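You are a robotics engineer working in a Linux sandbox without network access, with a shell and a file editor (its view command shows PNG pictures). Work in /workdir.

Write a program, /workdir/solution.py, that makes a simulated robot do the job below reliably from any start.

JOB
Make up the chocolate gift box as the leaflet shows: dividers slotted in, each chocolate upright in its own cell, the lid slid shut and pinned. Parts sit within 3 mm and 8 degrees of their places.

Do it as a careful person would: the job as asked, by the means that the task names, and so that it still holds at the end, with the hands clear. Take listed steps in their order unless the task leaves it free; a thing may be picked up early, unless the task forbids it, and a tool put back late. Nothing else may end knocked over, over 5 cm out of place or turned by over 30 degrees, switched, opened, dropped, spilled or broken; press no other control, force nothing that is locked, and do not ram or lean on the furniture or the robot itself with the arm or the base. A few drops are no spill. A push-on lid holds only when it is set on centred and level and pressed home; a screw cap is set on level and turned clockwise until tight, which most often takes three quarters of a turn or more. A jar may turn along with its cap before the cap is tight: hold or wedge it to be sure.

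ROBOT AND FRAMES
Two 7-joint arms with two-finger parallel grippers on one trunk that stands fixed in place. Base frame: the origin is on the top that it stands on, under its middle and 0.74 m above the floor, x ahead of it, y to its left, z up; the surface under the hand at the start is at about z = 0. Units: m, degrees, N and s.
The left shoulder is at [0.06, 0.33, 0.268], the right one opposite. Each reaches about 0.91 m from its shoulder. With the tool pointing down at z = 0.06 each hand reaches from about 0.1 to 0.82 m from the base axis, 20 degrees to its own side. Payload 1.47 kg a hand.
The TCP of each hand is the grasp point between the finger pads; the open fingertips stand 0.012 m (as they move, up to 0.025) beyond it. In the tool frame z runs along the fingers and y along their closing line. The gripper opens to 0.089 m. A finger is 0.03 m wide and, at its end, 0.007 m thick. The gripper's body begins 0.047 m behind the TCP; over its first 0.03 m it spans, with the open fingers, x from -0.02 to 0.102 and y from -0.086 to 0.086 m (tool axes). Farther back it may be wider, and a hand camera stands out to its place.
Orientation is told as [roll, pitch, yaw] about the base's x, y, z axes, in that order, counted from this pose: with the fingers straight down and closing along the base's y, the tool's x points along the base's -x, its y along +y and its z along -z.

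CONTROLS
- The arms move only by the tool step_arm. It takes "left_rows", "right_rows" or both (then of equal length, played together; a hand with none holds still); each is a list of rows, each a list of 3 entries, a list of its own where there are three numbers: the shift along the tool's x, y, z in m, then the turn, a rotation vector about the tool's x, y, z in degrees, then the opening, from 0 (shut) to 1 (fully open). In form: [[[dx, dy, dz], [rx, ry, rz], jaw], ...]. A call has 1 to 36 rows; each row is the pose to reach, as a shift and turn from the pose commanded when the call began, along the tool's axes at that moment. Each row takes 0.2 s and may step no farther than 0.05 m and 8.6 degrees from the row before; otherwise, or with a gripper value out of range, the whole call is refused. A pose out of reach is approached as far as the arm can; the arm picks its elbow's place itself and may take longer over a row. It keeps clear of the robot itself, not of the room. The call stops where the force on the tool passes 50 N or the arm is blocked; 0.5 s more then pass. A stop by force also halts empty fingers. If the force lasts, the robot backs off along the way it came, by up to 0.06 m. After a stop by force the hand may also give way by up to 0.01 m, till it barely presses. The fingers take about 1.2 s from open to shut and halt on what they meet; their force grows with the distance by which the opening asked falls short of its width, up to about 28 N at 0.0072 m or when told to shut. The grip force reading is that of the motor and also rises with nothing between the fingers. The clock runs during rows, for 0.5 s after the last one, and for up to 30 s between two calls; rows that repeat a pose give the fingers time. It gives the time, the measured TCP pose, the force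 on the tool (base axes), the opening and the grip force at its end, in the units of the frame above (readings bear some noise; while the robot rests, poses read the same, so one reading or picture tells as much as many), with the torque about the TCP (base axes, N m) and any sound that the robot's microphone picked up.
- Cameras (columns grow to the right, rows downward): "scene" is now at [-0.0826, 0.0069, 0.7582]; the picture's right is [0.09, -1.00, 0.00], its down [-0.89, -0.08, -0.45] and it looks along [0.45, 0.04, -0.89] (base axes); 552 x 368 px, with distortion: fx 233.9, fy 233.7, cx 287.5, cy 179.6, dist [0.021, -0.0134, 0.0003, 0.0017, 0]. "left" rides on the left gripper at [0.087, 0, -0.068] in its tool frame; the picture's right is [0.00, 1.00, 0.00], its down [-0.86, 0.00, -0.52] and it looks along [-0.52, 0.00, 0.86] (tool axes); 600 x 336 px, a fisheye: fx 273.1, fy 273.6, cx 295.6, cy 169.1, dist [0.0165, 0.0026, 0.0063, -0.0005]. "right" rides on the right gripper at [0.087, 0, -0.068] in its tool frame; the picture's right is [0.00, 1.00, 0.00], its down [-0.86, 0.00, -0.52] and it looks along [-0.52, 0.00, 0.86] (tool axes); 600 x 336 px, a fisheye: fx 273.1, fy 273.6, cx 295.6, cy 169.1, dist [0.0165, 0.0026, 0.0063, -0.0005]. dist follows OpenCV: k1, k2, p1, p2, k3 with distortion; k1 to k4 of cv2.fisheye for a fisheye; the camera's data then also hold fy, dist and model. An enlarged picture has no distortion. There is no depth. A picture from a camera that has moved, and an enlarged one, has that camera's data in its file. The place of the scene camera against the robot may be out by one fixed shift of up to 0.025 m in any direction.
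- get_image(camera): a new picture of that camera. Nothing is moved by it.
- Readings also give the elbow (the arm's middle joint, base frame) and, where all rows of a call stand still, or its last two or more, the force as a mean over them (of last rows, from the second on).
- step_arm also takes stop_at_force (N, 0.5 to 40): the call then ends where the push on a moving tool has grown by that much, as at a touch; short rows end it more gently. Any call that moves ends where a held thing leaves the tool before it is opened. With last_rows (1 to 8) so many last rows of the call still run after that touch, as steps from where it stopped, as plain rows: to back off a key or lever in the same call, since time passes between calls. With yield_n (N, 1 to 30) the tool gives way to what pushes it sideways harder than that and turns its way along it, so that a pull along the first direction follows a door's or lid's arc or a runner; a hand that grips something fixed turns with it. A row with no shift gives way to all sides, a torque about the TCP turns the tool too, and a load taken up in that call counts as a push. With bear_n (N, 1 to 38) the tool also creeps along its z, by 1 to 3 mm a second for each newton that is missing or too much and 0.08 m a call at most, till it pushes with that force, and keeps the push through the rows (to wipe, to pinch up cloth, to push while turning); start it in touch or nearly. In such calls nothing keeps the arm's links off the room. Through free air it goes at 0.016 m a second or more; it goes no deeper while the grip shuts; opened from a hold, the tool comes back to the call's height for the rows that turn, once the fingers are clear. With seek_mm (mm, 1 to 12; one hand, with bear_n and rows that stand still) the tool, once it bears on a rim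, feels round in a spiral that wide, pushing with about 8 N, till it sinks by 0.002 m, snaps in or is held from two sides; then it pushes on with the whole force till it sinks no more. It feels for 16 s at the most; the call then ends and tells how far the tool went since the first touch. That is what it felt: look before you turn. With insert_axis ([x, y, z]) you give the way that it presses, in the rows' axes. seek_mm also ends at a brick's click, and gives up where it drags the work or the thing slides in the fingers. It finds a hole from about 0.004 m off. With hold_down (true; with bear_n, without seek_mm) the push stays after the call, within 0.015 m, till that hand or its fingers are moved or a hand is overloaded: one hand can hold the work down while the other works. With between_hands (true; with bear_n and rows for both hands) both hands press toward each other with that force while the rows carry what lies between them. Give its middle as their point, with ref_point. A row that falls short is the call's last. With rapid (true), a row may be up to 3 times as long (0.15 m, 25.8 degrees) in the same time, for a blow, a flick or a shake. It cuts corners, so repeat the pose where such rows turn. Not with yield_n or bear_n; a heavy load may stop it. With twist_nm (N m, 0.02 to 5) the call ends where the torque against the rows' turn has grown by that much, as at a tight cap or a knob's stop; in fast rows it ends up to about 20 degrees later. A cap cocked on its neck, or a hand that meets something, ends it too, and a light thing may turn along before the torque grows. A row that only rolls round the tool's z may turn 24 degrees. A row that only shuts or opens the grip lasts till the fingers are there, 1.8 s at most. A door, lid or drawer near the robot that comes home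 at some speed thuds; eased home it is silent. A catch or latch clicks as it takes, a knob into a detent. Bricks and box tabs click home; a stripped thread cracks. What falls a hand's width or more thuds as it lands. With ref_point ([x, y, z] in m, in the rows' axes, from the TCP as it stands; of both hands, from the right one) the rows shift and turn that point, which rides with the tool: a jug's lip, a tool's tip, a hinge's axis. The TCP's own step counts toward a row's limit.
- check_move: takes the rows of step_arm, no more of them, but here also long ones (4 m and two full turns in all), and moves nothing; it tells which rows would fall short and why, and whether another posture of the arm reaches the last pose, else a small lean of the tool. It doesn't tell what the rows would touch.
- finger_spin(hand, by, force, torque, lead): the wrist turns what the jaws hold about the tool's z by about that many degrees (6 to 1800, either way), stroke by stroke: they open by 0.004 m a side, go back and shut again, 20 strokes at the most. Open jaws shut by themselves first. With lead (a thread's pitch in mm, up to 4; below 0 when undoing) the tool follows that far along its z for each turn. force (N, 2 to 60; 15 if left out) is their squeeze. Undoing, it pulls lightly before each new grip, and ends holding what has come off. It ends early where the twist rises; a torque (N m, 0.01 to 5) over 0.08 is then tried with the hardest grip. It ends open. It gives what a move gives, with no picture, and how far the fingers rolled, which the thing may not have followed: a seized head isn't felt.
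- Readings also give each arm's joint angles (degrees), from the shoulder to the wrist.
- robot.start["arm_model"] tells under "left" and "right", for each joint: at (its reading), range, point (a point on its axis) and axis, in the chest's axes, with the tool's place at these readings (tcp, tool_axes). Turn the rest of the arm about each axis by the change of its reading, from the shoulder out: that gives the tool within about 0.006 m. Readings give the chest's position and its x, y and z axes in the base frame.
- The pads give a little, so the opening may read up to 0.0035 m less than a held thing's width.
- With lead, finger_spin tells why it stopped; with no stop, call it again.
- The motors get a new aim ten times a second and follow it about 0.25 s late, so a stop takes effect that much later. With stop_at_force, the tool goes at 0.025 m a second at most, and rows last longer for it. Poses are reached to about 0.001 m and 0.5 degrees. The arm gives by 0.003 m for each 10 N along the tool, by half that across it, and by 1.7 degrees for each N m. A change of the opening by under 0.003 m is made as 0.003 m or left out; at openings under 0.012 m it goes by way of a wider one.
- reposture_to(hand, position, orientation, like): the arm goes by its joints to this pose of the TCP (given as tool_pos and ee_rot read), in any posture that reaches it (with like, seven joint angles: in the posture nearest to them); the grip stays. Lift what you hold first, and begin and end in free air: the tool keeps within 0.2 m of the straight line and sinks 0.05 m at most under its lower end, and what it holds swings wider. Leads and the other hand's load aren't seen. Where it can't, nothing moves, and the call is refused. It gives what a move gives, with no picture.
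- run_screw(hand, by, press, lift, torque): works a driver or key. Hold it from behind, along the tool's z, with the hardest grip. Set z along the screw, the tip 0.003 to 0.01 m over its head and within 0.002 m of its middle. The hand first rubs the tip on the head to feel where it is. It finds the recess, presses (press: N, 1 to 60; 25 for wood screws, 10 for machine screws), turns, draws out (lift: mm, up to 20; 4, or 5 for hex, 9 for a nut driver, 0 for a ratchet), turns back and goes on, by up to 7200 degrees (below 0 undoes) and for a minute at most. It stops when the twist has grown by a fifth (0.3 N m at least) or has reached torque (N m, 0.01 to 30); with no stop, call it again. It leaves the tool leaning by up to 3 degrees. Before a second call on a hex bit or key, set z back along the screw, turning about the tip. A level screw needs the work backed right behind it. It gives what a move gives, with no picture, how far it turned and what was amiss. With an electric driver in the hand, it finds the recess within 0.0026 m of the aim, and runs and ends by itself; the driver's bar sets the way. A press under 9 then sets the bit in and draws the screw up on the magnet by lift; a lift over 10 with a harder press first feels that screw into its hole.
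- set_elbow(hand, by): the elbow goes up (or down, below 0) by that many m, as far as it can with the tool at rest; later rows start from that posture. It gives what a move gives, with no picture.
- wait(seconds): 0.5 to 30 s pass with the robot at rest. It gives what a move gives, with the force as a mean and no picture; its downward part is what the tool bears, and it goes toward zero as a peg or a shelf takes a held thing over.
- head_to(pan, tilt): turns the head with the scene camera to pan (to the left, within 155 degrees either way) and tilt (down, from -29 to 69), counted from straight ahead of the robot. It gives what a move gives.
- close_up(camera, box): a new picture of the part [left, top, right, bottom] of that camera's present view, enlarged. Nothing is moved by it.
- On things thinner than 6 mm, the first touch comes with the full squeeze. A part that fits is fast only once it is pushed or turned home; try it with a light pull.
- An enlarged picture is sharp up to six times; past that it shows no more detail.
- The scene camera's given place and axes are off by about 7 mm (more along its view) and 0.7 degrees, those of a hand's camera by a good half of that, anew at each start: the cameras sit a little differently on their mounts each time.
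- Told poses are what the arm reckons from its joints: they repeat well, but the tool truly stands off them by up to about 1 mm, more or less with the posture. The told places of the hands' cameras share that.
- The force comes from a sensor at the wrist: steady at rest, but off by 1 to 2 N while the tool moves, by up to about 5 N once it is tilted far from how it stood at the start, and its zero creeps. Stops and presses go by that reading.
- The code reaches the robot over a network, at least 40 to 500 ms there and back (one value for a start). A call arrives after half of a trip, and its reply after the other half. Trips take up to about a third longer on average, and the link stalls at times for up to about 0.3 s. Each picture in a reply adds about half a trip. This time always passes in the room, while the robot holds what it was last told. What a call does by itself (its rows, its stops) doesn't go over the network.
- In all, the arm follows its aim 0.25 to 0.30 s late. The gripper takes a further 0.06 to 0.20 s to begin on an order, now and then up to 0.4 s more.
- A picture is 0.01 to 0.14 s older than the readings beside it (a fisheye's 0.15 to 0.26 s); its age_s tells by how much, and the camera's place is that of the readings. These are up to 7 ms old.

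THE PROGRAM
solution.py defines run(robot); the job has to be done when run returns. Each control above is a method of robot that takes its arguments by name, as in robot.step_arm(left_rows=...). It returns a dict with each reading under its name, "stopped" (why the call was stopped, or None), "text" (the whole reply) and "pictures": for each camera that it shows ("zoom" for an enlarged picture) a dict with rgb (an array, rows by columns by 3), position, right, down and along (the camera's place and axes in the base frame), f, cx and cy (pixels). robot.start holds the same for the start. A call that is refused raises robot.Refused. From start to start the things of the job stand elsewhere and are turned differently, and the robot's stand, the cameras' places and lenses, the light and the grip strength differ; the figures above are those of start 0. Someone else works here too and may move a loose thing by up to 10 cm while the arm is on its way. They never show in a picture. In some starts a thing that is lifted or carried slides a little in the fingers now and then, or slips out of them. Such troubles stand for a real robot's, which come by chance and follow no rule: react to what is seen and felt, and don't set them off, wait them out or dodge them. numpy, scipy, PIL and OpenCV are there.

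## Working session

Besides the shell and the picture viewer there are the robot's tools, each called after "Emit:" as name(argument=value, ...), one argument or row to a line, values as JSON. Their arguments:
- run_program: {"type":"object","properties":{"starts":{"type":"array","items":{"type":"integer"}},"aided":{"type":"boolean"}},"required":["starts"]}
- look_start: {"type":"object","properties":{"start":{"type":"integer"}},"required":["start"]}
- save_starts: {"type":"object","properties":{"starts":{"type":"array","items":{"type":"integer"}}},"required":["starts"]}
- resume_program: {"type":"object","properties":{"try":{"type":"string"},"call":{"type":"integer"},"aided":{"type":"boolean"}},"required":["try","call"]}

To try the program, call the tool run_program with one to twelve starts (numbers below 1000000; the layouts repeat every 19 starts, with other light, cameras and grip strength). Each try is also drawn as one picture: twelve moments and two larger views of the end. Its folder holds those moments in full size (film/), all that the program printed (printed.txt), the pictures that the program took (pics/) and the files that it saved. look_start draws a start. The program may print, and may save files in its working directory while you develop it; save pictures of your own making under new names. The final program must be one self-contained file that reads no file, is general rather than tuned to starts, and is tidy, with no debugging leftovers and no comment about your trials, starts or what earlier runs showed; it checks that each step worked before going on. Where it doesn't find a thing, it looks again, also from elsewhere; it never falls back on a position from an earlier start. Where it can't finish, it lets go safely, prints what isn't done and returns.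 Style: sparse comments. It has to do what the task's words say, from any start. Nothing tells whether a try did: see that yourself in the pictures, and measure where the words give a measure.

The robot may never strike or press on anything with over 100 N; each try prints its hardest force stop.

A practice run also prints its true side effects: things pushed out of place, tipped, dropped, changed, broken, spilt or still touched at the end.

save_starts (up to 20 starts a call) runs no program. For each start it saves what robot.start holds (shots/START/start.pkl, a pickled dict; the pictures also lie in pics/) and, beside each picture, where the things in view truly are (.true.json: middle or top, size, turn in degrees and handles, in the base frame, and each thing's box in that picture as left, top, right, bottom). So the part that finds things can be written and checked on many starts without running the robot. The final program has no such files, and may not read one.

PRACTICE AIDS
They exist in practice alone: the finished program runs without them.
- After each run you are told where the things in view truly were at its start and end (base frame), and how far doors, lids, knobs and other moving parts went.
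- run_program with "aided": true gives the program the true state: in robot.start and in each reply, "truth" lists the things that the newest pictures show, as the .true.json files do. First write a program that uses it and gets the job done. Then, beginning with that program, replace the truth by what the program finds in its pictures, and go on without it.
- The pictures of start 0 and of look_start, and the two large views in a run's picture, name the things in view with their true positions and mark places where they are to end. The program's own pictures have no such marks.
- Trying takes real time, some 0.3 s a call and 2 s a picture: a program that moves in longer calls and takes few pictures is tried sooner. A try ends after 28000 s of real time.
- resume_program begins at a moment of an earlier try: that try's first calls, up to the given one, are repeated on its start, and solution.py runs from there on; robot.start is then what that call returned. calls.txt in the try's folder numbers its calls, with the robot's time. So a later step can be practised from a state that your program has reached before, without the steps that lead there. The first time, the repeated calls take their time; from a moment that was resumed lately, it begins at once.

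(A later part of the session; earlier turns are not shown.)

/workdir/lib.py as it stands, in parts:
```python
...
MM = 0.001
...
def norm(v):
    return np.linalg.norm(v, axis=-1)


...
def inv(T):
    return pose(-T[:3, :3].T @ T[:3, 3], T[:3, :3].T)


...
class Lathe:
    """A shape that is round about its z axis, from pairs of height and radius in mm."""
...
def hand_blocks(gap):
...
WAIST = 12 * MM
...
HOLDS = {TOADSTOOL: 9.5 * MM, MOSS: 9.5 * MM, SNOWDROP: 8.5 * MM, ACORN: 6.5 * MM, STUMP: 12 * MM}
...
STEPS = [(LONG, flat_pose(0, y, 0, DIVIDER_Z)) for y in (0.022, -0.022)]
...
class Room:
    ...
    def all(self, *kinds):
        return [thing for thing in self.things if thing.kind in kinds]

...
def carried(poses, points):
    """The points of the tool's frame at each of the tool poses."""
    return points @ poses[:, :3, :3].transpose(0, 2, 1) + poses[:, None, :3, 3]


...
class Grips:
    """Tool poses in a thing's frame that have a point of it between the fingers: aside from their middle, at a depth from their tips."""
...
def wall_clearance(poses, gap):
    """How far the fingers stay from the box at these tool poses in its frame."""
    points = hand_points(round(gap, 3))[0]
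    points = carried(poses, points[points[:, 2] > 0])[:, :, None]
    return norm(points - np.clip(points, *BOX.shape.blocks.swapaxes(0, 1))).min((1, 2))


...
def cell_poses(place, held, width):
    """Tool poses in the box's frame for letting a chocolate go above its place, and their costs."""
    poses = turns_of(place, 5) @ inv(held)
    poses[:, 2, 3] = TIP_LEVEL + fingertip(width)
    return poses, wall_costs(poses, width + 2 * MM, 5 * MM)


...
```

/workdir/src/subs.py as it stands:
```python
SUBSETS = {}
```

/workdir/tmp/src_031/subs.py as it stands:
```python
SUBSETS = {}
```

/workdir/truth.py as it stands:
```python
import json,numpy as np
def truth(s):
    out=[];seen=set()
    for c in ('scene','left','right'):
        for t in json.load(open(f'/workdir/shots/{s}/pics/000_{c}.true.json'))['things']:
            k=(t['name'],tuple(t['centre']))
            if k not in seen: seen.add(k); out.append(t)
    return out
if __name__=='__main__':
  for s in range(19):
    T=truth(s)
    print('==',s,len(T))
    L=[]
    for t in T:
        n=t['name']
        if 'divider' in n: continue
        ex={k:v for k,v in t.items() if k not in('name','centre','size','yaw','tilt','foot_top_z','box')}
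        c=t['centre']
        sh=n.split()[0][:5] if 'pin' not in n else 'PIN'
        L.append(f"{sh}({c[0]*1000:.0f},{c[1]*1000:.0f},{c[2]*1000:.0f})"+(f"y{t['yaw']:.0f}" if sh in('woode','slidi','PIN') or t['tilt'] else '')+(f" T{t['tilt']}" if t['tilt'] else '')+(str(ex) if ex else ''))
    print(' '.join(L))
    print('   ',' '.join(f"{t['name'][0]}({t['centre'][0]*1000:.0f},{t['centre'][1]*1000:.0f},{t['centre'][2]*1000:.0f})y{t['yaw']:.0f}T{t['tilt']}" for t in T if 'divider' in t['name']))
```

```bash
cd /workdir && cat src/30_vision.py src/35_round.py src/50_find.py
```

```text
# ---------------------------------------------------------------- pictures

TABLE_TINT = np.array([-0.09, -0.12])


def sample(image, pixels):
    return cv2.remap(image, pixels.astype(np.float32), None, cv2.INTER_LINEAR, borderMode=cv2.BORDER_REPLICATE)


def raw_tones(image):
    red, green, blue = np.moveaxis(image, -1, 0)
    return np.stack([red - green, green - blue, green], -1)


def table_tint(views):
    """The tint of the table, the bluest large surface, as one camera shows it."""
    tones = np.concatenate([raw_tones(view.image[::4, ::4]).reshape(-1, 3) for view in views])
    tints = tones[tones[:, 2] > np.percentile(tones[:, 2], 20), :2]
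    low, high = np.percentile(tints.sum(1), (10, 45))
    return np.median(tints[(tints.sum(1) > low) & (tints.sum(1) < high)], 0)


def coloured(tones, colours):
    values = heading(tones), norm(tones[..., :2]), tones[..., 2]
    return np.any([np.all([(v >= low) & (v <= high) for v, (low, high) in zip(values, COLOURS[name])], 0)
                   for name in colours.split()], 0)


def screens_of(things):
    return [(thing.T, thing.shape.blocks) for thing in things]


class View:
    """An enlarged picture from a hand's camera."""

    def __init__(self, hand, picture):
        self.hand, self.q = hand, hand.q
        fingers = hand_blocks(hand.opening) + [[-MM], [MM]]
        self.screens = [(hand.T, fingers[fingers[:, 0, 0] < 0.05])]
        self.told = camera_pose(picture)
        self.f, self.centre = picture["f"], np.array([picture["cx"], picture["cy"]])
        self.image = cv2.GaussianBlur(np.log(np.asarray(picture["rgb"], np.float32) + 4), (0, 0), 0.8)
        self.size = np.array(self.image.shape[1::-1])
        self.locate()

    def locate(self):
        self.T = self.hand.error(self.q) @ self.told @ self.hand.mount
        self.eye = self.T[:3, 3]
        return self.T

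    def project(self, points):
        local = apply(inv(self.T), points)
        return local[..., :2] / np.maximum(local[..., 2:], MM) * self.f + self.centre

    def rays(self, pixels):
        flat = (pixels - self.centre) / self.f
        return unit(np.concatenate([flat, np.ones_like(flat[..., :1])], -1) @ self.T[:3, :3].T)

    def tones(self):
        """Red and yellow tint and lightness of each pixel; not a number where the hand is in the way."""
        tones = raw_tones(self.image)
        tones[..., :2] += TABLE_TINT - self.hand.table_tint
        tones[(self.image.max(2) > math.log(253)) & (self.image.min(2) > math.log(225)), :2] = 0
        grid = np.stack(np.meshgrid(*[np.arange(2, n, 5.0) for n in self.size]), -1)
        seen = self.sees(self.eye + 0.2 * self.rays(grid.reshape(-1, 2))).reshape(grid.shape[:2])
        seen = cv2.resize(cv2.erode(np.uint8(seen), None), self.size, interpolation=cv2.INTER_NEAREST) > 0
        tones[~seen] = np.nan
        table = coloured(tones, "table")
        tones[..., 2] -= np.median(tones[table if table.mean() > 0.1 else seen, 2])
        return tones

    def sees(self, points, screens=()):
        """Which points are in the picture and not behind the hand or one of the screens (pose and blocks)."""
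        pixels = self.project(points)
        seen = ((pixels > 4) & (pixels < self.size - 5)).all(1)
        for T, blocks in [*self.screens, *screens]:
            seen[seen] = ~blocked(apply(inv(T), points[seen]), apply(inv(T), self.eye), blocks)
        return seen

    def shows(self, colours, points):
        return coloured(sample(self.tones, self.project(points)[None])[0], colours)

    def covered(self, things, margin):
        """The pixels that these things take up."""
        mask = np.zeros(self.image.shape[:2], np.uint8)
        for thing in things:
            width = max(1, round(2 * margin * self.f / norm(thing.T[:3, 3] - self.eye)))
            for hull in thing.shape.hulls:
                corners = np.minimum(apply(thing.T, hull), (np.inf, np.inf, 0.8 * self.eye[2]))
                if (apply(inv(self.T), corners)[:, 2] > 0.01).all():
                    outline = cv2.convexHull(np.int32(self.project(corners)))
                    cv2.polylines(cv2.fillConvexPoly(mask, outline, 1), [outline], True, 1, width)
        return mask > 0

    def nearest_edges(self, points, directions, reach):
        """For points on a model's edges: the planes of sight through the picture's edges nearby, in the camera's axes."""
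        pixels = self.project(points)
        along = unit(self.project(points + 0.1 * MM * directions) - pixels)
        across = along[:, ::-1] * [-1, 1]
        radius = np.maximum(2, reach * self.f / norm(points - self.eye))[:, None]
        steps = np.arange(-math.ceil(radius.max()) - 2, radius.max() + 2.5, 0.5)
        line = pixels[:, None] + steps[:, None] * across[:, None]
        profile = np.mean([sample(self.image, line + k * along[:, None]) for k in (-2, 0, 2)], 0)
        slope, steps = norm(profile[:, 2:] - profile[:, :-2]), steps[2:-2]
        before, here, after = slope[:, :-2], slope[:, 1:-1], slope[:, 2:]
        peak = (here >= before) & (here >= after) & (here > 0.03) & (abs(steps) <= radius)
        score = peak * np.minimum(here, 0.12) * np.exp(-(steps / radius) ** 2)
        at = np.arange(len(points)), score.argmax(1)
        fine = (before[at] - after[at]) / np.minimum(before[at] - 2 * here[at] + after[at], -1e-6)
        found = pixels + (steps[at[1]] + np.clip(fine / 4, -0.5, 0.5))[:, None] * across
        return unit(np.cross(self.rays(found), self.rays(found + along))) @ self.T[:3, :3], score[at] > 0


def fit_edges(views, shape, T, spread, reach=3 * MM, screens=()):
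    """The pose near T that lays the shape's edges on those of the pictures, and the share of them that is found.

    spread is the doubt in T along and about its axes.
    """
    x = np.zeros(6)

    def placed(x):
        return nudged(T, x * spread)

    def misses(x):
        P = placed(x)
        return np.concatenate([(apply(inv(view.T) @ P, points) * normals).sum(1) for view, points, normals in matches])

    for reach in np.geomspace(reach, 0.5 * MM, 7):
        P, matches, expected = placed(x), [], 0
        for view in views:
            points, directions = shape.edges(apply(inv(P), view.eye))
            seen = view.sees(apply(P, points), screens)
            if seen.any():
                normals, found = view.nearest_edges(apply(P, points[seen]), directions[seen] @ P[:3, :3].T, reach)
                matches.append((view, points[seen][found], normals[found]))
                expected += seen.sum()
        if not matches:
            return T, 0.0
        miss = misses(x)
        J = np.array([misses(x + 1e-3 * step) - miss for step in np.eye(len(x))]).T / 1e-3
        for _ in range(4):
            weight = 1 / (1 + (3 * miss / reach) ** 2) / (0.5 * MM) ** 2
            x = x - np.linalg.solve(J.T @ (J * weight[:, None]) + np.eye(len(x)), J.T @ (weight * miss) + x)
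            miss = misses(x)
    return placed(x), float(np.sum(abs(miss) < 0.4 * MM) / expected)


class Mosaic:
    """A level plane at height z as it looks from above, pieced together from pictures."""

    def __init__(self, views, z, low, high, cell, without=()):
        self.cell = cell
        self.points = np.stack(np.meshgrid(*map(np.arange, low[:2], high[:2], [cell] * 2), [z], indexing="ij"), -1)[:, :, 0]
        self.tones = np.full(self.points.shape, np.nan, np.float32)
        least = np.full(self.points.shape[:2], np.inf)
        for view in views:
            tones = np.where(view.covered(without, 4 * MM)[..., None], np.nan, view.tones)
            tones = sample(tones, view.project(self.points))
            grain = norm(self.points - view.eye) / view.f
            better = (grain < least) & np.isfinite(tones[..., 0])
            self.tones[better], least[better] = tones[better], grain[better]

    def erase(self, middle, radius):
        self.tones[norm((self.points - middle)[..., :2]) < radius] = np.nan

    def best_match(self, patches, yaws=(0,)):
        """The level pose at which the patches fit best, and how well (1 for a perfect patch)."""
        half = math.ceil(max(norm(abs(corners).max(0) + rim) for _, corners, rim, *_ in patches) / self.cell)
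        around = np.moveaxis(np.mgrid[-half:half + 1, -half:half + 1], 0, -1) * self.cell
        masks = {colours: np.float32(coloured(self.tones, colours)) for colours, *_ in patches}

        def area(local, low, high):
            return np.clip(np.minimum(local - low, high - local) / self.cell + 0.5, 0, 1).prod(-1)

        best = None, -np.inf
        for yaw in yaws:
            local = around @ rot(yaw * Z)[:2, :2]
            kernels = dict.fromkeys(masks, 0)
            for colours, (low, high), rim, weight, band in patches:
                whole = area(local, low, high)
                inside, ring = whole - area(local, low + band, high - band), area(local, low - rim, high + rim) - whole
                kernels[colours] += weight * (inside / inside.sum() - ring / max(ring.sum(), 1))
            score = sum(cv2.filter2D(masks[name], -1, kernels[name], borderType=cv2.BORDER_CONSTANT) for name in masks)
            if score.max() > best[1]:
                best = flat_pose(*self.points.reshape(-1, 3)[score.argmax(), :2], yaw), score.max()
        return best
# ---------------------------------------------------------------- round things in pictures

def spiral(count):
    """Directions spread evenly over the sphere."""
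    z = np.linspace(1, -1, count)
    return np.array([math.sqrt(1 - h * h) * toward(137.508 * k) + h * Z for k, h in enumerate(z)])


DIRECTIONS = spiral(2500)
ROUND = (3 * MM, 3 * MM, 3 * MM, 8, 8, 0.01)


def level(T):
    """The same pose of a round thing, with its y axis level."""
    return pose(T[:3, 3], rot(heading(T[:3, 2]) * Z) @ rot(angle_between(T[:3, 2], Z) * Y))


def outline(view, colours, middle, radius):
    """Lines of sight along the outline of the thing that is seen in the direction of middle."""
    tones = np.nan_to_num(view.tones[::2, ::2])
    pixels = np.stack(np.meshgrid(*[np.arange(0, n, 2) for n in view.size]), -1)
    away = norm(np.cross(view.rays(pixels), middle - view.eye)) / radius
    alike, solid = coloured(tones, colours), ~coloured(tones, "table")
    labels = np.uint8(np.select([alike & (away < 0.6), alike & (away < 1.3) | solid & (away < 0.8), away < 1.8],
                                [cv2.GC_FGD, cv2.GC_PR_FGD, cv2.GC_PR_BGD], cv2.GC_BGD))
    if np.sum(labels == cv2.GC_FGD) < 30:
        return None
    image = np.uint8(np.clip(128 + np.dstack([120 * np.tanh(2.5 * tones[..., :2]), 50 * tones[..., 2]]), 0, 255))
    cv2.grabCut(image, labels, None, np.zeros((1, 65)), np.zeros((1, 65)), 4, cv2.GC_INIT_WITH_MASK)
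    mask = cv2.morphologyEx(labels & 1, cv2.MORPH_OPEN, cv2.getStructuringElement(cv2.MORPH_ELLIPSE, (7, 7)))
    contours = cv2.findContours(mask, cv2.RETR_EXTERNAL, cv2.CHAIN_APPROX_NONE)[0]
    return view.rays(2.0 * max(contours, key=len)[:, 0]) if contours else None


def tangent_planes(view, rays, distance, screens):
    """Outward normals of the planes of sight that graze an outline where nothing stands in front of it."""
    sight = unit(rays.mean(0))
    around = rot(np.arange(0, 360, 5)[:, None] * sight) @ unit(np.cross(sight, view.T[:3, 0]))
    reach = rays / (rays @ sight)[:, None] @ around.T
    beside = view.eye + distance * rays[reach.argmax(0)] + 1.2 * MM * around
    return unit(around - reach.max(0)[:, None] * sight)[view.sees(beside, screens)]


def fit_tangents(shape, normals, eyes, axes):
    """For each direction of a round shape's axis: its foot's place between the planes, and the share that it touches."""
    wanted = (normals * eyes).sum(1) - shape.extent(axes @ normals.T)
    weight = np.ones_like(wanted)
    for tolerance in np.geomspace(3 * MM, 0.35 * MM, 8):
        weighted = weight[:, None] * normals.T
        feet = np.linalg.solve(weighted @ normals + 1e-9 * np.eye(3), weighted @ wanted[..., None])[..., 0]
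        weight = 1 / (1 + ((feet @ normals.T - wanted) / tolerance) ** 2)
    return feet, weight.mean(1)


def pin_guesses(views, middles):
    """For each direction of the pin's axis: its head's place, and how much the pictures show a shaft there."""
    across = [np.eye(3) - np.outer(*[unit(middle - view.eye)] * 2) for view, middle in zip(views, middles)]
    head = np.linalg.solve(sum(across), sum(a @ view.eye for a, view in zip(across, views)))
    shaft = head - DIRECTIONS[:, None] * np.linspace(0.015, 0.036, 8)[:, None]
    scores = 0
    for view in views:
        slope = cv2.morphologyEx(view.image, cv2.MORPH_GRADIENT, np.ones((9, 9))).max(2)
        side = 2.35 * MM * unit(np.cross(DIRECTIONS, head - view.eye))[:, None]
        edged = sum(np.minimum(sample(slope, view.project(shaft + sign * side)), 0.25) for sign in (-1, 1))
        scores += ((0.3 + edged) * coloured(sample(view.tones, view.project(shaft)), "tan wood cream")).mean(1)
    return np.tile(head, (len(DIRECTIONS), 1)), scores / len(views) / 2


def outline_near(view, kind, near, radius=0.035):
    T, score = Mosaic([view], near[2], near - radius, near + radius, MM).best_match(kind.patches)
    rays = outline(view, kind.colours, T[:3, 3] + near[2] * Z, kind.shape.radius) if score > 0.2 else None
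    if rays is None:
        raise Setback(f"the {kind.name} is not where it was")
    return rays


def fit_round(views, outlines, kind, near, screens):
    """The pose of a chocolate or the pin, the share of its edges that is found, and its lead over other poses."""
    if kind is PIN:
        places, scores = pin_guesses(views, [view.eye + rays.mean(0) for view, rays in zip(views, outlines)])
    else:
        normals = [tangent_planes(view, rays, norm(near - view.eye), screens) for view, rays in zip(views, outlines)]
        eyes = np.repeat([view.eye for view in views], [len(n) for n in normals], 0)
        places, scores = fit_tangents(kind.shape, np.concatenate(normals), eyes, DIRECTIONS)
    picks = [0]
    for _ in range(5):
        picks.append(np.where((DIRECTIONS @ DIRECTIONS[picks].T).max(1) < (0.997 if kind is PIN else 0.95), scores, 0).argmax())
    fits = []
    for k in picks:
        T, share = fit_edges(views, kind.shape, pose(places[k], upright_along(DIRECTIONS[k])), ROUND, 2 * MM, screens)
        fits.append((share + scores[(DIRECTIONS @ T[:3, 2]) > 0.995].max(), share, T))
    best, share, T = max(fits, key=lambda fit: fit[0])
    return T, share, best - max([score for score, _, other in fits if angle_between(other[:3, 2], T[:3, 2]) > 20], default=0)
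# ---------------------------------------------------------------- finding things

ON_TABLE = (0.01, 0.01, 0.7 * MM, 0.2, 0.2, 3)
ANYHOW = (0.01, 0.01, 0.01, 0.5, 0.5, 3)


def kind_at(views, middle):
    """Which chocolate, if not the pin, the pictures show at a place."""
    ball = middle + 14 * MM * DIRECTIONS[::10]
    near = [view for view in views if view.sees(ball).mean() > 0.8] or views

    def share(colours):
        return max(view.shows(colours, ball).mean() for view in near)

    signs = {MOSS: share("green"), TOADSTOOL: 2 * share("red"), ACORN: 50 * share("gold"),
             STUMP: share("bark brown wood"), SNOWDROP: 0.15}
    kind = max(signs, key=signs.get)
    return PIN if kind is TOADSTOOL and share("red") < 0.35 else kind


def table_extent(views, room):
    mosaic = Mosaic(views, 0, room.low, room.high, 5 * MM)
    table = np.float32(coloured(mosaic.tones, "table"))
    _, labels, stats, _ = cv2.connectedComponentsWithStats(np.uint8(cv2.blur(table, (7, 7)) > 0.5))
    large = 1 + np.flatnonzero(stats[1:, cv2.CC_STAT_AREA] > 0.15 * stats[1:, cv2.CC_STAT_AREA].max())
    return np.percentile(mosaic.points[np.isin(labels, large), :2], (0.2, 99.8), axis=0)


class Finder(Mover):
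    """Finds the things with the hands' cameras."""

    def __init__(self, robot):
        super().__init__(robot)
        self.box, self.views, self.surveys = None, [], 0

    def overview(self, hand, x, y):
        poses = []
        for dx, turn in itertools.product((0, 0.04, -0.04, 0.08), (0, 20, -20, 180)):
            poses.append(hand.chain.looking_at((x + dx, y, 0), 0.46, turn - 90 * hand.chain.sense, 0))
        self.reach(hand, poses, 2.0 * np.arange(len(poses)), gap=FULL_OPENING)
        hand.rest()
        return hand.picture(np.array([0, -0.13, 1]), 37)

    def find_table(self):
        """Finds the table's edges and colour, each arm keeping to its own side."""
        views = []
        for hand in self.hands:
            hand.move(shifted(hand.aim, max(0.0, 0.34 - hand.aim[2, 3]) * Z))
        for hand in self.hands:
            goal = pose(hand.chain.shoulder + (0.34, 0, 0.09), tool_axes(180, 15))
            if not self.follow(hand, goal, hand.chain.posture(goal)[0][0]):
                raise Setback("the arms cannot get to look at the table")
            hand.rest()
            hand.table_tint = table_tint([hand.picture(Z, 35)])
            views.append(hand.picture(np.array([0, -0.2, 1]), 55))
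        (_, self.room.low[1]), self.room.high = table_extent(views, self.room)

    def spot(self, views, kind, yaws=(0,), near=None, without=(), z=0.0):
        """The thing of this kind, standing at height z, that the pictures show best, and how well it matches."""
        low, high = (self.room.low, self.room.high) if near is None else (near[:2] - 0.25, near[:2] + 0.25)
        T, _ = Mosaic(views, z + kind.z, low, high, 4 * MM, without).best_match(kind.patches, yaws)
        size = norm(kind.shape.points[:, :2]).max() + 0.03
        mosaic = Mosaic(views, z + kind.z, T[:2, 3] - size, T[:2, 3] + size, size / 130, without)
        T, score = mosaic.best_match(kind.patches, heading(T[:3, 0]) + np.arange(-3, 4) if len(yaws) > 1 else yaws)
        return Thing(kind, shifted(T, z * Z)), score

    def box_in(self, view, spread=ON_TABLE, heights=(0,)):
        """The box's pose from one picture taken from above."""
        box, score = best_of(self.spot([view], BOX, range(0, 180, 5), self.box.middle, z=z) for z in heights)
        fits = [fit_edges([view], BOX.shape, box.T @ flat_pose(0, 0, turn, z), spread)
                for turn in (0, 90, 180, 270) for z in (-spread[2] / 2, 0, spread[2] / 2)]
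        T, share = max(fits, key=lambda fit: fit[1] + 0.04 * view.hand.calibrated * fit[0][:3, 0] @ self.box.T[:3, 0])
        note("box_in", round(score, 2), np.reshape([f[1] for f in fits], (4, -1)).max(1))
        if score < 0.4 or share < 0.5:
            raise Setback("the box is not where it was")
        return T

    def calibrate(self, hand):
        """Finds the errors of the hand's camera mount and joints, from pictures of the box from all sides."""
        doubt = np.r_[[4 * MM] * 3, [0.3] * 3, [0.15] * 7, 0.02, 0.02, 5]
        noise = np.array([0.15 * MM, 0.15 * MM, 0.25 * MM, 0.06, 0.06, 0.04])
        sightings = []

        def adopt(x):
            mount, hand.offsets, box = np.split(x * doubt, (6, 13))
            hand.mount = nudged(np.eye(4), mount)
            return flat_pose(*self.box.T[:2, 3] + box[:2], heading(self.box.T[:3, 0]) + box[2])

        def misses(x):
            box = adopt(x)
            return np.concatenate([x, *(offset(box, view.locate() @ seen) / noise for view, seen in sightings)])

        for radius, distance, slants in ((0.135, 0.3, (0, 12)), (0.11, 0.22, (38, 28))):
            sides = []
            for _ in range(3):
                view = self.look(hand, self.box.middle, radius, distance, slants,
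                                 lambda _, side: sum(max(0, 110 - abs(wrap(side - other))) for other in sides) / 10)
                sides.append(heading(hand.T[:3, 0]))
                if len(sightings) < 3:
                    self.box.T = self.box_in(view, ANYHOW, np.arange(-0.024, 0.025, 0.006))
                T, _ = fit_edges([view], BOX.shape, fit_edges([view], BOX.shape, self.box.T, ANYHOW)[0], ANYHOW, 1.5 * MM)
                sightings.append((view, inv(view.T) @ T))
            fit = least_squares(misses, np.zeros(16), method="lm")
            note("cal worst %.1f" % abs(fit.fun).max())
            if abs(fit.fun).max() > 6:
                adopt(np.zeros(16))
                raise Setback(f"the {hand.side} camera's pictures of the box disagree")
            self.box.T = adopt(fit.x)
        hand.rest()
        hand.aim, hand.calibrated = hand.T, True
        note("cal", hand.side, mm(hand.mount), hand.offsets, mm(self.box.T)[[0, 1, 5]])

    def survey(self):
        """Looks over the whole table, each time from other places."""
        room = self.room
        dx, dy = ((0, 0), (0.06, 0.06), (-0.05, -0.05))[self.surveys % 3]
        self.surveys += 1
        ys = np.linspace(room.low[1] + 0.25, room.high[1] - 0.25, 4) + dy
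        x = np.clip(room.high[0] - 0.44, 0.24, 0.32) + dx
        self.views = [self.overview(hand, x, y) for hand, part in zip(self.hands, (ys[:2], ys[:1:-1])) for y in part]
        self.take_stock()

    def take_stock(self):
        """Notes what the survey's pictures show."""
        room, views, things = self.room, self.views, []
        for view in views:
            view.locate()
        searches = {BOX: range(0, 180, 5), LEAFLET: range(-60, 61, 3), RACK: range(0, 180, 5), LID: range(0, 360, 4),
                    SLAB: range(0, 90, 5), HOLDER: (0,)}
        for kind, yaws in searches.items():
            thing, score = self.spot(views, kind, yaws, without=[t for t in things if t.kind is not LID])
            note(kind.name, round(score, 2), mm(thing.T)[[0, 1, 5]])
            if score > 0.45 * sum(patch[3] for patch in kind.patches):
                things.append(thing)
            elif kind is BOX:
                raise Setback("the box is nowhere to be seen")
        things += [Thing(RACK_FULL, t.T) for t in things if t.kind is RACK]
        gaudy = [t for t in things if t.kind in (BOX, LEAFLET)] + room.fixtures
        wooden = [t for t in things if t.kind in (RACK_FULL, HOLDER)] + [Thing(BAR, t.T) for t in things if t.kind is LID]
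        shiny = [t for t in things if t.kind in (LID, SLAB)]
        low = np.array([table_extent(views, room)[0, 0], room.low[1]])
        for colours, least, without in (("green red gold", 0.2, gaudy), ("gold brown bark wood tan cream", 0.42, gaudy + wooden),
                                        ("pale cream", 0.5, gaudy + wooden + shiny)):
            mosaic = Mosaic(views, 16 * MM, low + (0.01 + 0.04 * ("pale" in colours), 0.01), room.high - 0.02, 2 * MM, without)
            for _ in range(12):
                for thing in things:
                    mosaic.erase(thing.T[:3, 3], (thing.kind in SMALL) * 20 * MM)
                T, score = mosaic.best_match([patch(colours, (-11, 11), (-11, 11), 14)])
                if score < least:
                    break
                middle = T[:3, 3] + 16 * MM * Z
                things.append(Thing(kind_at(views, middle), pose(middle)))
                note(things[-1].kind.name, round(score, 2), mm(T)[[0, 1]])
        if self.box and self.box.T[:3, 0] @ things[0].T[:3, 0] < 0:
            things[0].T = things[0].T @ flat_pose(0, 0, 180)
        room.things, self.box = things, things[0]

    def screens(self, thing):
        return screens_of(other for other in self.room.things + self.room.fixtures if other is not thing)

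    def with_either_hand(self, thing, action):
        for hand in self.hands_for(thing.middle):
            with contextlib.suppress(NoWay):
                return action(hand)
        raise NoWay(f"neither hand can get at the {thing.kind.name}")

    def look_down_on(self, thing, radius):
        return self.with_either_hand(thing, lambda hand: self.look(hand, thing.middle, radius, 0.28, (0, 10, 20, 35)))

    def find_box(self, hand):
        self.box.T = self.box_in(self.look(hand, self.box.middle, 0.135, 0.3, (0, 12)))

    def inspect(self, hand, thing, slants=(55, 45, 30, 15)):
        """Finds the pose of a chocolate or the pin from close pictures, taken from different sides."""
        middle, views, outlines = thing.T[:3, 3], [], []
        steps = np.arange(0.02, 0.15, 0.008)[:, None]

        def cost(eye, side):
            sight = unit(eye - middle)
            hidden = self.room.headroom(middle - 0.01 * Z + steps * sight, 12 * MM, [thing]).min() < 0
            behind = np.maximum(middle + 0.029 * Z - steps[:5] * sight, (-9, -9, 0.013))
            cluttered = self.room.headroom(behind, 12 * MM, [thing]).min() < 0
            return 6 * hidden + 2 * cluttered + sum(max(0, 55 - angle_between(sight, view.eye - middle)) / 3 for view in views)

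        while len(views) < 4:
            views.append(self.look(hand, middle, 0.05, 0.21, slants, cost))
            outlines.append(outline_near(views[-1], thing.kind, middle))
            if len(views) > 1:
                T, share, lead = fit_round(views, outlines, thing.kind, middle, self.screens(thing))
                note("inspect", thing.kind.name, mm(T)[:3], "tilt %.0f share %.2f lead %.2f" % (angle_between(T[:3, 2], Z), share, lead))
                if share > 0.55 and lead > 0.12 * (3.9 - len(views)):
                    thing.T = pose(T[:3, 3]) if angle_between(T[:3, 2], Z) < 7 and thing.kind is not PIN else level(T)
                    return
        raise Setback(f"the pictures of the {thing.kind.name} disagree")
```

```bash
cd /workdir && cat src/dbg0.py src/e9.py subs.py build.sh off.py tmp/g.py tmp/h.py sb.sh lg.sh tl.sh; ls runs | tail -30
```

```text
import time, pickle
np.set_printoptions(precision=2, suppress=True, linewidth=200)
_log = open('log.txt', 'w', buffering=1); _t0 = time.time(); SPY = None
def note(*a): _log.write('%4.0f %4.0f ' % (SPY.last['time_s'] if SPY else 0, time.time() - _t0) + ' '.join(str(x) for x in a) + '\n')
def mm(T): return offset(np.eye(4), T) * [1e3, 1e3, 1e3, 1, 1, 1]
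class Spy:
    def __init__(s, robot):
        global SPY
        s.r = robot; s.start = robot.start; s.Refused = robot.Refused; s.truth = robot.start.get('truth'); s.last = robot.start; SPY = s; s.n = 0; s.seen = {}
    def __getattr__(s, n):
        def f(**k):
            try: r = getattr(s.r, n)(**k)
            except s.Refused as e:
                note('REFUSED', n, str(e)[:200], k.get('hand'), np.array(k.get('position', 0)), np.array(k.get('like', 0))); raise
            s.n += 1
            if 'time_s' in r: s.last = r
            if r.get('truth'): s.truth = r['truth']; s.seen.update({(t['name'], tuple(np.round(t['centre'], 2))): t for t in s.truth})
            if r.get('stopped'): note('  stop', n, s.n, r['stopped'].split(';')[0][:110].replace('the force on the tool changed by as much as was asked', 'touch'))
            return r
        return f
_picture = Hand.picture; _count = itertools.count()
def picture(h, *a):
    v = _picture(h, *a); v.number = next(_count)
    rgb = np.uint8(np.clip(np.round(v.rgb), 0, 255))
    pickle.dump(dict(jpg=cv2.imencode('.png', rgb[:, :, ::-1], [cv2.IMWRITE_PNG_COMPRESSION, 1])[1], told=v.told, f=v.f, centre=v.centre, tool=h.T, opening=h.opening, side=h.side,
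                     q=h.q, T=v.T, mount=h.mount, tint=h.table_tint, truth=SPY.truth, call=SPY.n, tag=' '.join(f.name for f in __import__('traceback').extract_stack()[-9:-1])), open('v%03d.pkl' % v.number, 'wb'))
    return v
Hand.picture = picture; TAG = ['']
_init = View.__init__
def init(v, hand, p): _init(v, hand, p); v.rgb = np.asarray(p['rgb'])
View.__init__ = init
def check(t):
    if not SPY.truth: return
    word = {'lid': 'lid', 'pin': 'pin', 'box': 'box'}.get(t.kind.name, t.kind.name + ('' if 'div' in t.kind.name else ' choc'))
    c = [u for u in SPY.truth if word in u['name'] and 'holder' not in u['name']]
    if c:
        u = min(c, key=lambda u: norm(np.array(u['centre']) - t.middle))
        note('   true-est', t.kind.name, (u['centre'] - t.middle) * 1e3, 'tilt', u['tilt'], round(t.tilt), 'dyaw %.1f' % wrap(u['yaw'] - heading(t.T[:3, 0]), 90) if t.kind not in SMALL else '')
MISPLACE = lambda: 0
import os, traceback
def run(robot):
    key = round(robot.start['left_tool_pos'][0], 4)
    if key in SUBSETS:
        STEPS[:] = [STEPS[k] for k in SUBSETS[key]]; Job.look_twice = lambda s: None
        global MISPLACE
        rng = np.random.default_rng(int(key * 1e4))
    job = Job(Spy(robot)); note(os.getcwd(), robot.start['left_tool_pos'])
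    try: job.work()
    except Exception: note('CRASH', traceback.format_exc())
    note('end', 'NOT DONE' if job.to_do else 'done', len(job.done))
# subs.py start:steps ... -> src/subs.py (which steps to run on which start) and build
import sys,pickle,os
d={round(pickle.load(open(f"shots/{a.split(':')[0]}/start.pkl",'rb'))['left_tool_pos'][0],4):eval('['+a.split(':')[1]+']') for a in sys.argv[1:]}
open('src/subs.py','w').write(f'SUBSETS = {d}\n'); os.system('./build.sh src/dbg0.py src/subs.py src/e9.py')
#!/bin/bash
# build.sh [exp.py ...]: concatenates the parts (and experiment overrides) into solution.py
cd /workdir; : > solution.py; first=1
for f in src/[0-9][0-9]_*.py "$@"; do [ $first = 1 ] || printf '\n\n' >> solution.py; first=0; cat $f >> solution.py; done
python3 -m py_compile solution.py && wc -l solution.py
cat src/[0-9][0-9]_*.py > lib.py
from lib import *
import pickle,glob,time,sys
from truth import truth
np.set_printoptions(precision=2,suppress=True,linewidth=180)
class FH:
    def __init__(s): s.mount=np.eye(4); s.white=None; s.q=None; s.E=np.eye(4)
    def error(s,q): return s.E
def load(f,h):
    p,tool,tr=pickle.load(open(f,'rb'))[:3]; h.T=pose(*tool); h.opening=p.get('opening',.0888); v=View(h,p); v.rgb=p['rgb']; v.name=f.split('/')[-1][:-4]; v.truth=tr; return v
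def draw(v,items,out=None):
    im=v.rgb[:,:,::-1].copy()
    for T,sh in items:
        P=apply(T,sh.points); P=P[v.sees(P,[(a,b.blocks) for a,b in items])]
        for p in v.project(P): cv2.circle(im,tuple(np.round(p*16).astype(int)),10,(0,255,0),-1,cv2.LINE_AA,4)
    cv2.imwrite(out or f'/workdir/tmp/fit_{v.name}.png',im)
def mm(T): return offset(np.eye(4),T)*[1e3,1e3,1e3,1,1,1]
import lib
def note(*a): print(*a)
lib.note=note; lib.mm=mm
HANDS={}
def loadv(f,own=True):
    d=pickle.load(open(f,'rb')); h=FH() if own else HANDS.setdefault((f.rsplit('/',1)[0],d['side']),FH())
    h.T=d['tool']; h.opening=d['opening']; h.mount=d['mount']; h.table_tint=d['tint']; h.side=d['side']; T=d['told']; h.q=d.get('q'); h.E=d['T']@inv(T@h.mount) if 'T' in d else np.eye(4)
    rgb=cv2.imdecode(d['jpg'],1)[:,:,::-1]
    v=View(h,dict(rgb=rgb,position=T[:3,3],right=T[:3,0],down=T[:3,1],along=T[:3,2],f=d['f'],cx=d['centre'][0],cy=d['centre'][1]))
    v.tool=h.T; v.opening=h.opening; v.extra=d.get('extra'); v.pads=d.get('pads',np.eye(4)); v.rgb=rgb; v.name=f.split('/')[-1][:-4]; v.truth=d['truth']; v.tag=d['tag']; v.call=d['call']; v.file=f; return v
class Fake:
    class Refused(Exception): pass
    def __init__(s,n): s.start=pickle.load(open(f'/workdir/shots/{n}/start.pkl','rb'))
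def world(run,first,last,n):
    """a Job with the room as the saved survey views first..last show it"""
    j=Job(Fake(n)); vs=[loadv(f'runs/{run}/v{k:03d}.pkl') for k in (1,3)]
    (_,j.room.low[1]),j.room.high=table_extent(vs,j.room)
    j.views=[loadv(f'runs/{run}/v{k:03d}.pkl') for k in range(first,last+1)]
    o=lib.note; lib.note=lambda *a:0; j.take_stock(); lib.note=o
    for h in j.hands: h.q=j.parking(h); h.T=h.aim=h.chain.forward(h.q)[0][0]
    return j
def tags(run,word):
    return [int(f[-7:-4]) for f in sorted(glob.glob(f'runs/{run}/v*.pkl')) if word in pickle.load(open(f,'rb'))['tag']]
def dry(j):
    """makes the job's hands move without a robot"""
    for h in j.hands:
        def swing(goal,q,splits=3,h=h): h.q=q; h.T=h.aim=goal
        def move(*goals,h=h,**k):
            for g in goals:
                for T in between(h.aim,g,.02):
                    q,ok=h.chain.solve(T,h.q); h.q=q[0]; h.T=h.aim=T
        h.swing=swing; h.move=move; h.rest=lambda *a:0; h.can_reach=lambda g:True
        def jaws(gap,dwell=1,h=h): h.gap=h.opening=gap
        h.jaws=jaws
    return j
def first_world(run):
    t=tags(run,'overview'); return dry(world(run,t[0],t[3],int(run.split('start')[1])%19))
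RUNS=['026_start%d'%s for s in (38,39,40,60,42,43,45,46,47,48,49,52)]+['021_start%d'%s for s in (6,12,13,15,16,17,18)]
KINDS={k.name:k for k in vars(lib).values() if isinstance(k,Kind)}
def layout(n):
    th,low,high=pickle.load(open('/workdir/tmp/worlds.pkl','rb'))[n]
    j=dry(Job(Fake(n))); j.room.low,j.room.high=low,high; j.room.things=[Thing(KINDS[a],T) for a,T in th]; j.box=j.room.things[0]
    if j.box.T[1,0]>0: j.box.T=j.box.T@flat_pose(0,0,180)
    for h in j.hands: h.q=j.parking(h); h.T=h.aim=h.chain.tool_at(h.q)
    return j
from off import *
import re
rows=[]
for pat in sys.argv[1:]:
  for r in sorted(glob.glob(f'runs/{pat}_*')):
    log=open(r+'/log.txt').read()
    if 'end done' not in log: continue
    tr={}
    for f in sorted(glob.glob(r+'/v*.pkl'))[-1:]: tr=pickle.load(open(f,'rb'))['truth']
    box=[t for t in tr if 'box' in t['name']][0]; B=flat_pose(*box['centre'][:2],box['yaw'])
    checks={}
    for part in log.split('STEP ')[1:]:
        c=re.findall(r'CHECK [a-z ]+\[([^\]]*)\]',part)
        if c: checks[part.split('\n')[0]]=np.array(c[-1].split(),float)
    for (kind,place),c in zip(STEPS,checks.values()):
        if kind in HOLDS:
            P=[apply(inv(B),t['centre'])-place[:3,3] for t in tr if kind.name+' choc' in t['name']]
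            e=min(P,key=norm,default=np.ones(3))[:2]*1e3
            if norm(e)<20: rows.append((norm(e),r[5:],kind.name,place[:2,3]*1e3,e,c[:2]))
E=np.array([r[0] for r in rows]); print(len(E),np.percentile(E,(50,90,97,99,100)))
D=np.array([r[4]-r[5] for r in rows]); print('true-check rms',np.sqrt((D**2).mean(0)),D.mean(0),'check',np.percentile([norm(r[5]) for r in rows],(50,75,90,97,100)))
for r in sorted(rows,key=lambda r:-r[0])[:12]: print('%.1f'%r[0],*r[1:])
from off import *
def course(r,k):
    kind,place=STEPS[k]; last=None
    for f in sorted(glob.glob(f'runs/{r}/v*.pkl')):
        d=pickle.load(open(f,'rb')); tr=d['truth'] or []
        box=[t for t in tr if 'box' in t['name']]
        if not box: continue
        B=flat_pose(*box[0]['centre'][:2],box[0]['yaw'])
        for t in tr:
            e=(apply(inv(B),t['centre'])-place[:3,3])*1e3
            if kind.name+' choc' in t['name'] and norm(e)<15:
                s=(t['centre'],t['yaw'],t['tilt'],box[0]['centre'][:2],box[0]['yaw'])
                if s!=last: print(f[-8:-4],d['call'],' '.join(d['tag'].split()[-5:-2]),*s,e[:2])
                last=s
for a in sys.argv[1:]:
    r,k=a.split(':'); print(r); course(r,int(k))
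#!/bin/bash
# sb.sh 018 : setbacks of all starts of a run
for r in runs/$1_*; do echo "== ${r#runs/}"; ./lg.sh ${r#runs/} 'SETBACK|GAVE|CRASH|Error| end |TWICE' 110 | sed 's/SETBACK //' | uniq -c -f1 | sed -E 's/^ +1 //; s/^ +([0-9]+) /\1x /'; done
#!/bin/bash
# lg.sh run [pattern] : log without the survey lines
grep -vE "^ *[0-9]+ +[0-9]+ (box|leaflet|rack|lid|slab|pin holder|moss|toadstool|acorn|pin|snowdrop|stump) [0-9.]+ \[[^]]*\]$|box_in|slot " runs/$1/log.txt | grep -E "${2:-.}" | sed -E 's/^ *([0-9]+) +[0-9]+ /\1 /; s/  +/ /g' | cut -c1-${3:-170}
#!/bin/bash
# tl.sh run t1 t2 [width]: log between robot times
./lg.sh $1 . ${4:-150} | awk -v a=$2 -v b=$3 '$1>=a && $1<=b'
026_start45
026_start46
026_start47
026_start48
026_start49
026_start52
026_start60
027_start61
027_start62
027_start65
027_start67
027_start68
027_start70
027_start72
027_start73
027_start75
027_start79
027_start80
027_start98
028_start61
029_start61
030_start68
031_start117
031_start118
031_start136
031_start137
031_start155
031_start156
031_start87
031_start99
```

```bash
cd /workdir && for r in 027_start62 027_start67; do echo == $r; ./lg.sh $r 'STEP|pinch|drawn|CHECK|miss|  left' 150 | sed -n '/STEP moss \[47/,/STEP lid/p' | head -40; done; python3 tmp/h.py 027_start62:8 027_start67:8
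```

```text
== 027_start62
866 STEP moss [47. 0.]
899 miss [ 1.09 -0.43 0. ] clear [4.58]
903 left 0.0 [ 0.08 -0.19 10.71]
917 CHECK moss [ 0.14 0.06 0.07 -0.03 -0.13 -0. ]
917 STEP acorn [0. 0.]
950 miss [0.04 0.25 0. ] clear [20.88]
954 left 0.0 [ 0.58 0.01 15.02]
969 CHECK acorn [ 0.57 0.67 0. 0.07 -0.01 -0. ]
969 STEP moss [-47. -44.]
998 miss [0.62 0.46 0. ] clear [1.1]
1002 left 0.0 [ 0.67 -0.49 11.04]
1015 CHECK moss [ 0.72 0.12 0.15 -0.24 -0.35 -0. ]
1015 STEP stump [ 47. -44.]
1050 miss [ 1.32 -0.4 0. ] clear [1.25]
1055 left 0.0 [-0.52 0.58 7.28]
1068 CHECK stump [ 0.49 -0.08 -0.01 -0.2 0.14 -0. ]
1068 STEP toadstool [ 0. -44.]
1110 miss [0.34 0.07 0. ] clear [6.03]
1114 left 0.0 [ 0.5 0.05 11.04]
1128 CHECK toadstool [ 0.67 0.81 -0.07 -0. 0.19 0. ]
1128 STEP lid [0. 0.]
== 027_start67
620 STEP moss [47. 0.]
652 miss [-1.57 0.02 0. ] clear [8.23]
657 left 0.0 [ 0.04 0.04 10.56]
670 CHECK moss [-0.44 0.13 0.1 -0.03 0.02 -0. ]
670 STEP acorn [0. 0.]
702 miss [0.75 0.27 0. ] clear [20.88]
707 left 0.0 [ 0.25 0.16 14.19]
720 CHECK acorn [-0.07 0.98 0.3 -0.12 0.25 0. ]
720 STEP moss [-47. -44.]
751 miss [0.41 0.26 0. ] clear [1.02]
756 left 0.0 [ 0.32 0.25 11.28]
769 CHECK moss [ 0.69 0.64 0.09 -0.31 -0.23 0. ]
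769 STEP stump [ 47. -44.]
806 miss [-0.34 0.37 0. ] clear [1.93]
811 left 0.0 [-0.36 -0.11 8.46]
823 CHECK stump [-0.64 1.25 -0.5 0.26 0.2 0. ]
823 STEP toadstool [ 0. -44.]
935 miss [0.54 0.49 0. ] clear [6.09]
939 left 0.0 [ 0.17 -0.05 11.08]
953 CHECK toadstool [ 0.49 -0.16 -0.01 0.04 0.28 0. ]
953 STEP lid [0. 0.]
027_start62
v097 498 add settle measure [0.287, -0.122, 0.018] 136.0 0 [0.283, -0.076] -85.0 [-0.83 -0.02]
v115 590 add settle measure [0.29, -0.123, 0.018] 135.0 0 [0.282, -0.075] -85.0 [1.51 3.79]
v133 669 add settle measure [0.289, -0.122, 0.018] 135.0 0 [0.282, -0.075] -85.0 [0.43 2.88]
027_start67
v078 375 add settle measure [0.349, -0.072, 0.018] -67.0 0 [0.349, -0.026] -90.0 [-1.  0.]
v096 469 add settle measure [0.352, -0.073, 0.018] -67.0 0 [0.348, -0.026] -90.0 [0. 4.]
v119 583 run work add [0.352, -0.073, 0.018] -67.0 0 [0.349, -0.026] -90.0 [0. 3.]
v120 591 add settle measure [0.352, -0.073, 0.018] -67.0 0 [0.349, -0.025] -90.0 [1. 3.]
```

```bash
cd /workdir && cat > tmp/i.py <<'EOF'
from off import *
def nb(poses,gap,others):
    B=hand_blocks(gap); B=B[B[:,1,2]>0]
    out=[]
    for kind,place in others:
        z=np.linspace(kind.shape.z[0],kind.shape.z[-1],40); L=Lathe(*np.c_[z,np.interp(z,kind.shape.z,kind.shape.r)]/MM)
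        P=carried(np.linalg.inv(poses)@place,L.points[L.points[:,2]>5*MM])[:,:,None]
        d=np.maximum(B[:,0]-P,P-B[:,1]); d=np.where((d<0).all(-1),d.max(-1),norm(np.maximum(d,0)))
        out.append(d.min((1,2)))
    return np.min(out,0) if out else np.full(len(poses),1.)
for k in range(4,13):
    kind,place=STEPS[k]; shape,z=kind.shape,HOLDS[kind]-WAIST
    width=2*max(np.interp(z,shape.z,shape.r),shape.r[shape.z>z].max())
    print(kind.name,place[:2,3]*1e3,'width %.1f'%(width*1e3))
    for aside in (0,3,7,8.5,10):
        g=Grips(z*Z,width,(0,),(0,),(aside,)); poses,costs=cell_poses(place,inv(g.poses[0]),width)
        w=wall_clearance(poses,width+2*MM)*1e3; n=nb(poses,width+2*MM,STEPS[4:k])*1e3
        a=costs.argmin(); b=np.minimum(w,n).argmax(); ok=costs<costs.min()+1.5
        if np.isfinite(costs.min()): print('  aside',aside,'cost %.1f'%(costs.min()+aside/4),'now yaw',a*5,'wall %.1f nb %.1f'%(w[a],n[a]),'worst nb among near-best %.1f'%n[ok].min(),'| best yaw',b*5,'wall %.1f nb %.1f'%(w[b],n[b]))
EOF
python3 tmp/i.py
```

```text
toadstool [-47.  44.] width 27.9
  aside 10 cost 6.7 now yaw 315 wall 0.8 nb 1000.0 worst nb among near-best 1000.0 | best yaw 315 wall 0.8 nb 1000.0
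snowdrop [47. 44.] width 28.2
  aside 10 cost 6.7 now yaw 225 wall 0.8 nb 47.8 worst nb among near-best 47.8 | best yaw 225 wall 0.8 nb 47.8
stump [ 0. 44.] width 27.5
  aside 0 cost 0.0 now yaw 90 wall 5.5 nb 9.9 worst nb among near-best 9.8 | best yaw 90 wall 5.5 nb 9.9
  aside 3 cost 0.8 now yaw 265 wall 6.7 nb 9.8 worst nb among near-best 9.3 | best yaw 270 wall 8.5 nb 9.9
  aside 7 cost 1.8 now yaw 250 wall 5.7 nb 7.6 worst nb among near-best 6.7 | best yaw 270 wall 12.5 nb 9.9
  aside 8.5 cost 2.1 now yaw 245 wall 5.6 nb 6.5 worst nb among near-best 6.0 | best yaw 280 wall 10.4 nb 10.6
  aside 10 cost 2.5 now yaw 240 wall 5.5 nb 5.6 worst nb among near-best 4.7 | best yaw 280 wall 11.9 nb 11.2
snowdrop [-47.   0.] width 28.2
  aside 0 cost 0.0 now yaw 0 wall 7.1 nb 7.2 worst nb among near-best 7.0 | best yaw 0 wall 7.1 nb 7.2
  aside 3 cost 0.8 now yaw 0 wall 10.1 nb 7.2 worst nb among near-best 6.0 | best yaw 0 wall 10.1 nb 7.2
  aside 7 cost 1.8 now yaw 0 wall 14.1 nb 7.2 worst nb among near-best 3.8 | best yaw 345 wall 8.6 nb 8.2
  aside 8.5 cost 2.1 now yaw 0 wall 15.6 nb 7.2 worst nb among near-best 2.2 | best yaw 345 wall 10.1 nb 8.6
  aside 10 cost 2.5 now yaw 0 wall 17.1 nb 7.2 worst nb among near-best 0.9 | best yaw 340 wall 9.8 nb 9.2
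moss [47.  0.] width 28.2
  aside 0 cost 0.0 now yaw 0 wall 7.1 nb 10.0 worst nb among near-best 9.9 | best yaw 0 wall 7.1 nb 10.0
  aside 3 cost 0.8 now yaw 170 wall 6.4 nb 9.5 worst nb among near-best 9.0 | best yaw 180 wall 10.1 nb 10.0
  aside 7 cost 1.8 now yaw 155 wall 5.5 nb 7.4 worst nb among near-best 6.3 | best yaw 190 wall 10.4 nb 10.3
  aside 8.5 cost 2.1 now yaw 150 wall 5.4 nb 6.3 worst nb among near-best 4.7 | best yaw 190 wall 11.8 nb 10.7
  aside 10 cost 2.5 now yaw 145 wall 5.3 nb 4.6 worst nb among near-best 3.2 | best yaw 190 wall 13.3 nb 11.2
acorn [0. 0.] width 29.0
  aside 0 cost 0.0 now yaw 0 wall 20.9 nb 4.9 worst nb among near-best 4.0 | best yaw 90 wall 20.9 nb 8.8
  aside 3 cost 0.8 now yaw 0 wall 20.9 nb 4.9 worst nb among near-best 2.3 | best yaw 250 wall 20.9 nb 9.1
  aside 7 cost 1.8 now yaw 0 wall 20.9 nb 4.9 worst nb among near-best 0.4 | best yaw 255 wall 20.9 nb 9.9
  aside 8.5 cost 2.1 now yaw 0 wall 20.9 nb 4.9 worst nb among near-best -0.6 | best yaw 255 wall 20.9 nb 10.5
  aside 10 cost 2.5 now yaw 0 wall 20.9 nb 4.9 worst nb among near-best -1.5 | best yaw 255 wall 20.9 nb 10.7
moss [-47. -44.] width 28.2
  aside 10 cost 6.7 now yaw 45 wall 0.8 nb 2.2 worst nb among near-best 1.8 | best yaw 45 wall 0.8 nb 2.2
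stump [ 47. -44.] width 27.5
  aside 10 cost 6.4 now yaw 135 wall 1.1 nb 0.2 worst nb among near-best -0.1 | best yaw 135 wall 1.1 nb 0.2
toadstool [  0. -44.] width 27.9
  aside 0 cost 0.0 now yaw 90 wall 5.5 nb 7.2 worst nb among near-best 7.1 | best yaw 90 wall 5.5 nb 7.2
  aside 3 cost 0.8 now yaw 85 wall 6.7 nb 7.1 worst nb among near-best 6.6 | best yaw 90 wall 8.5 nb 7.2
  aside 7 cost 1.8 now yaw 70 wall 5.5 nb 5.3 worst nb among near-best 4.8 | best yaw 100 wall 8.9 nb 7.5
  aside 8.5 cost 2.1 now yaw 65 wall 5.4 nb 4.7 worst nb among near-best 3.1 | best yaw 100 wall 10.3 nb 7.9
  aside 10 cost 2.5 now yaw 60 wall 5.2 nb 1.7 worst nb among near-best 0.4 | best yaw 100 wall 11.8 nb 7.9
```

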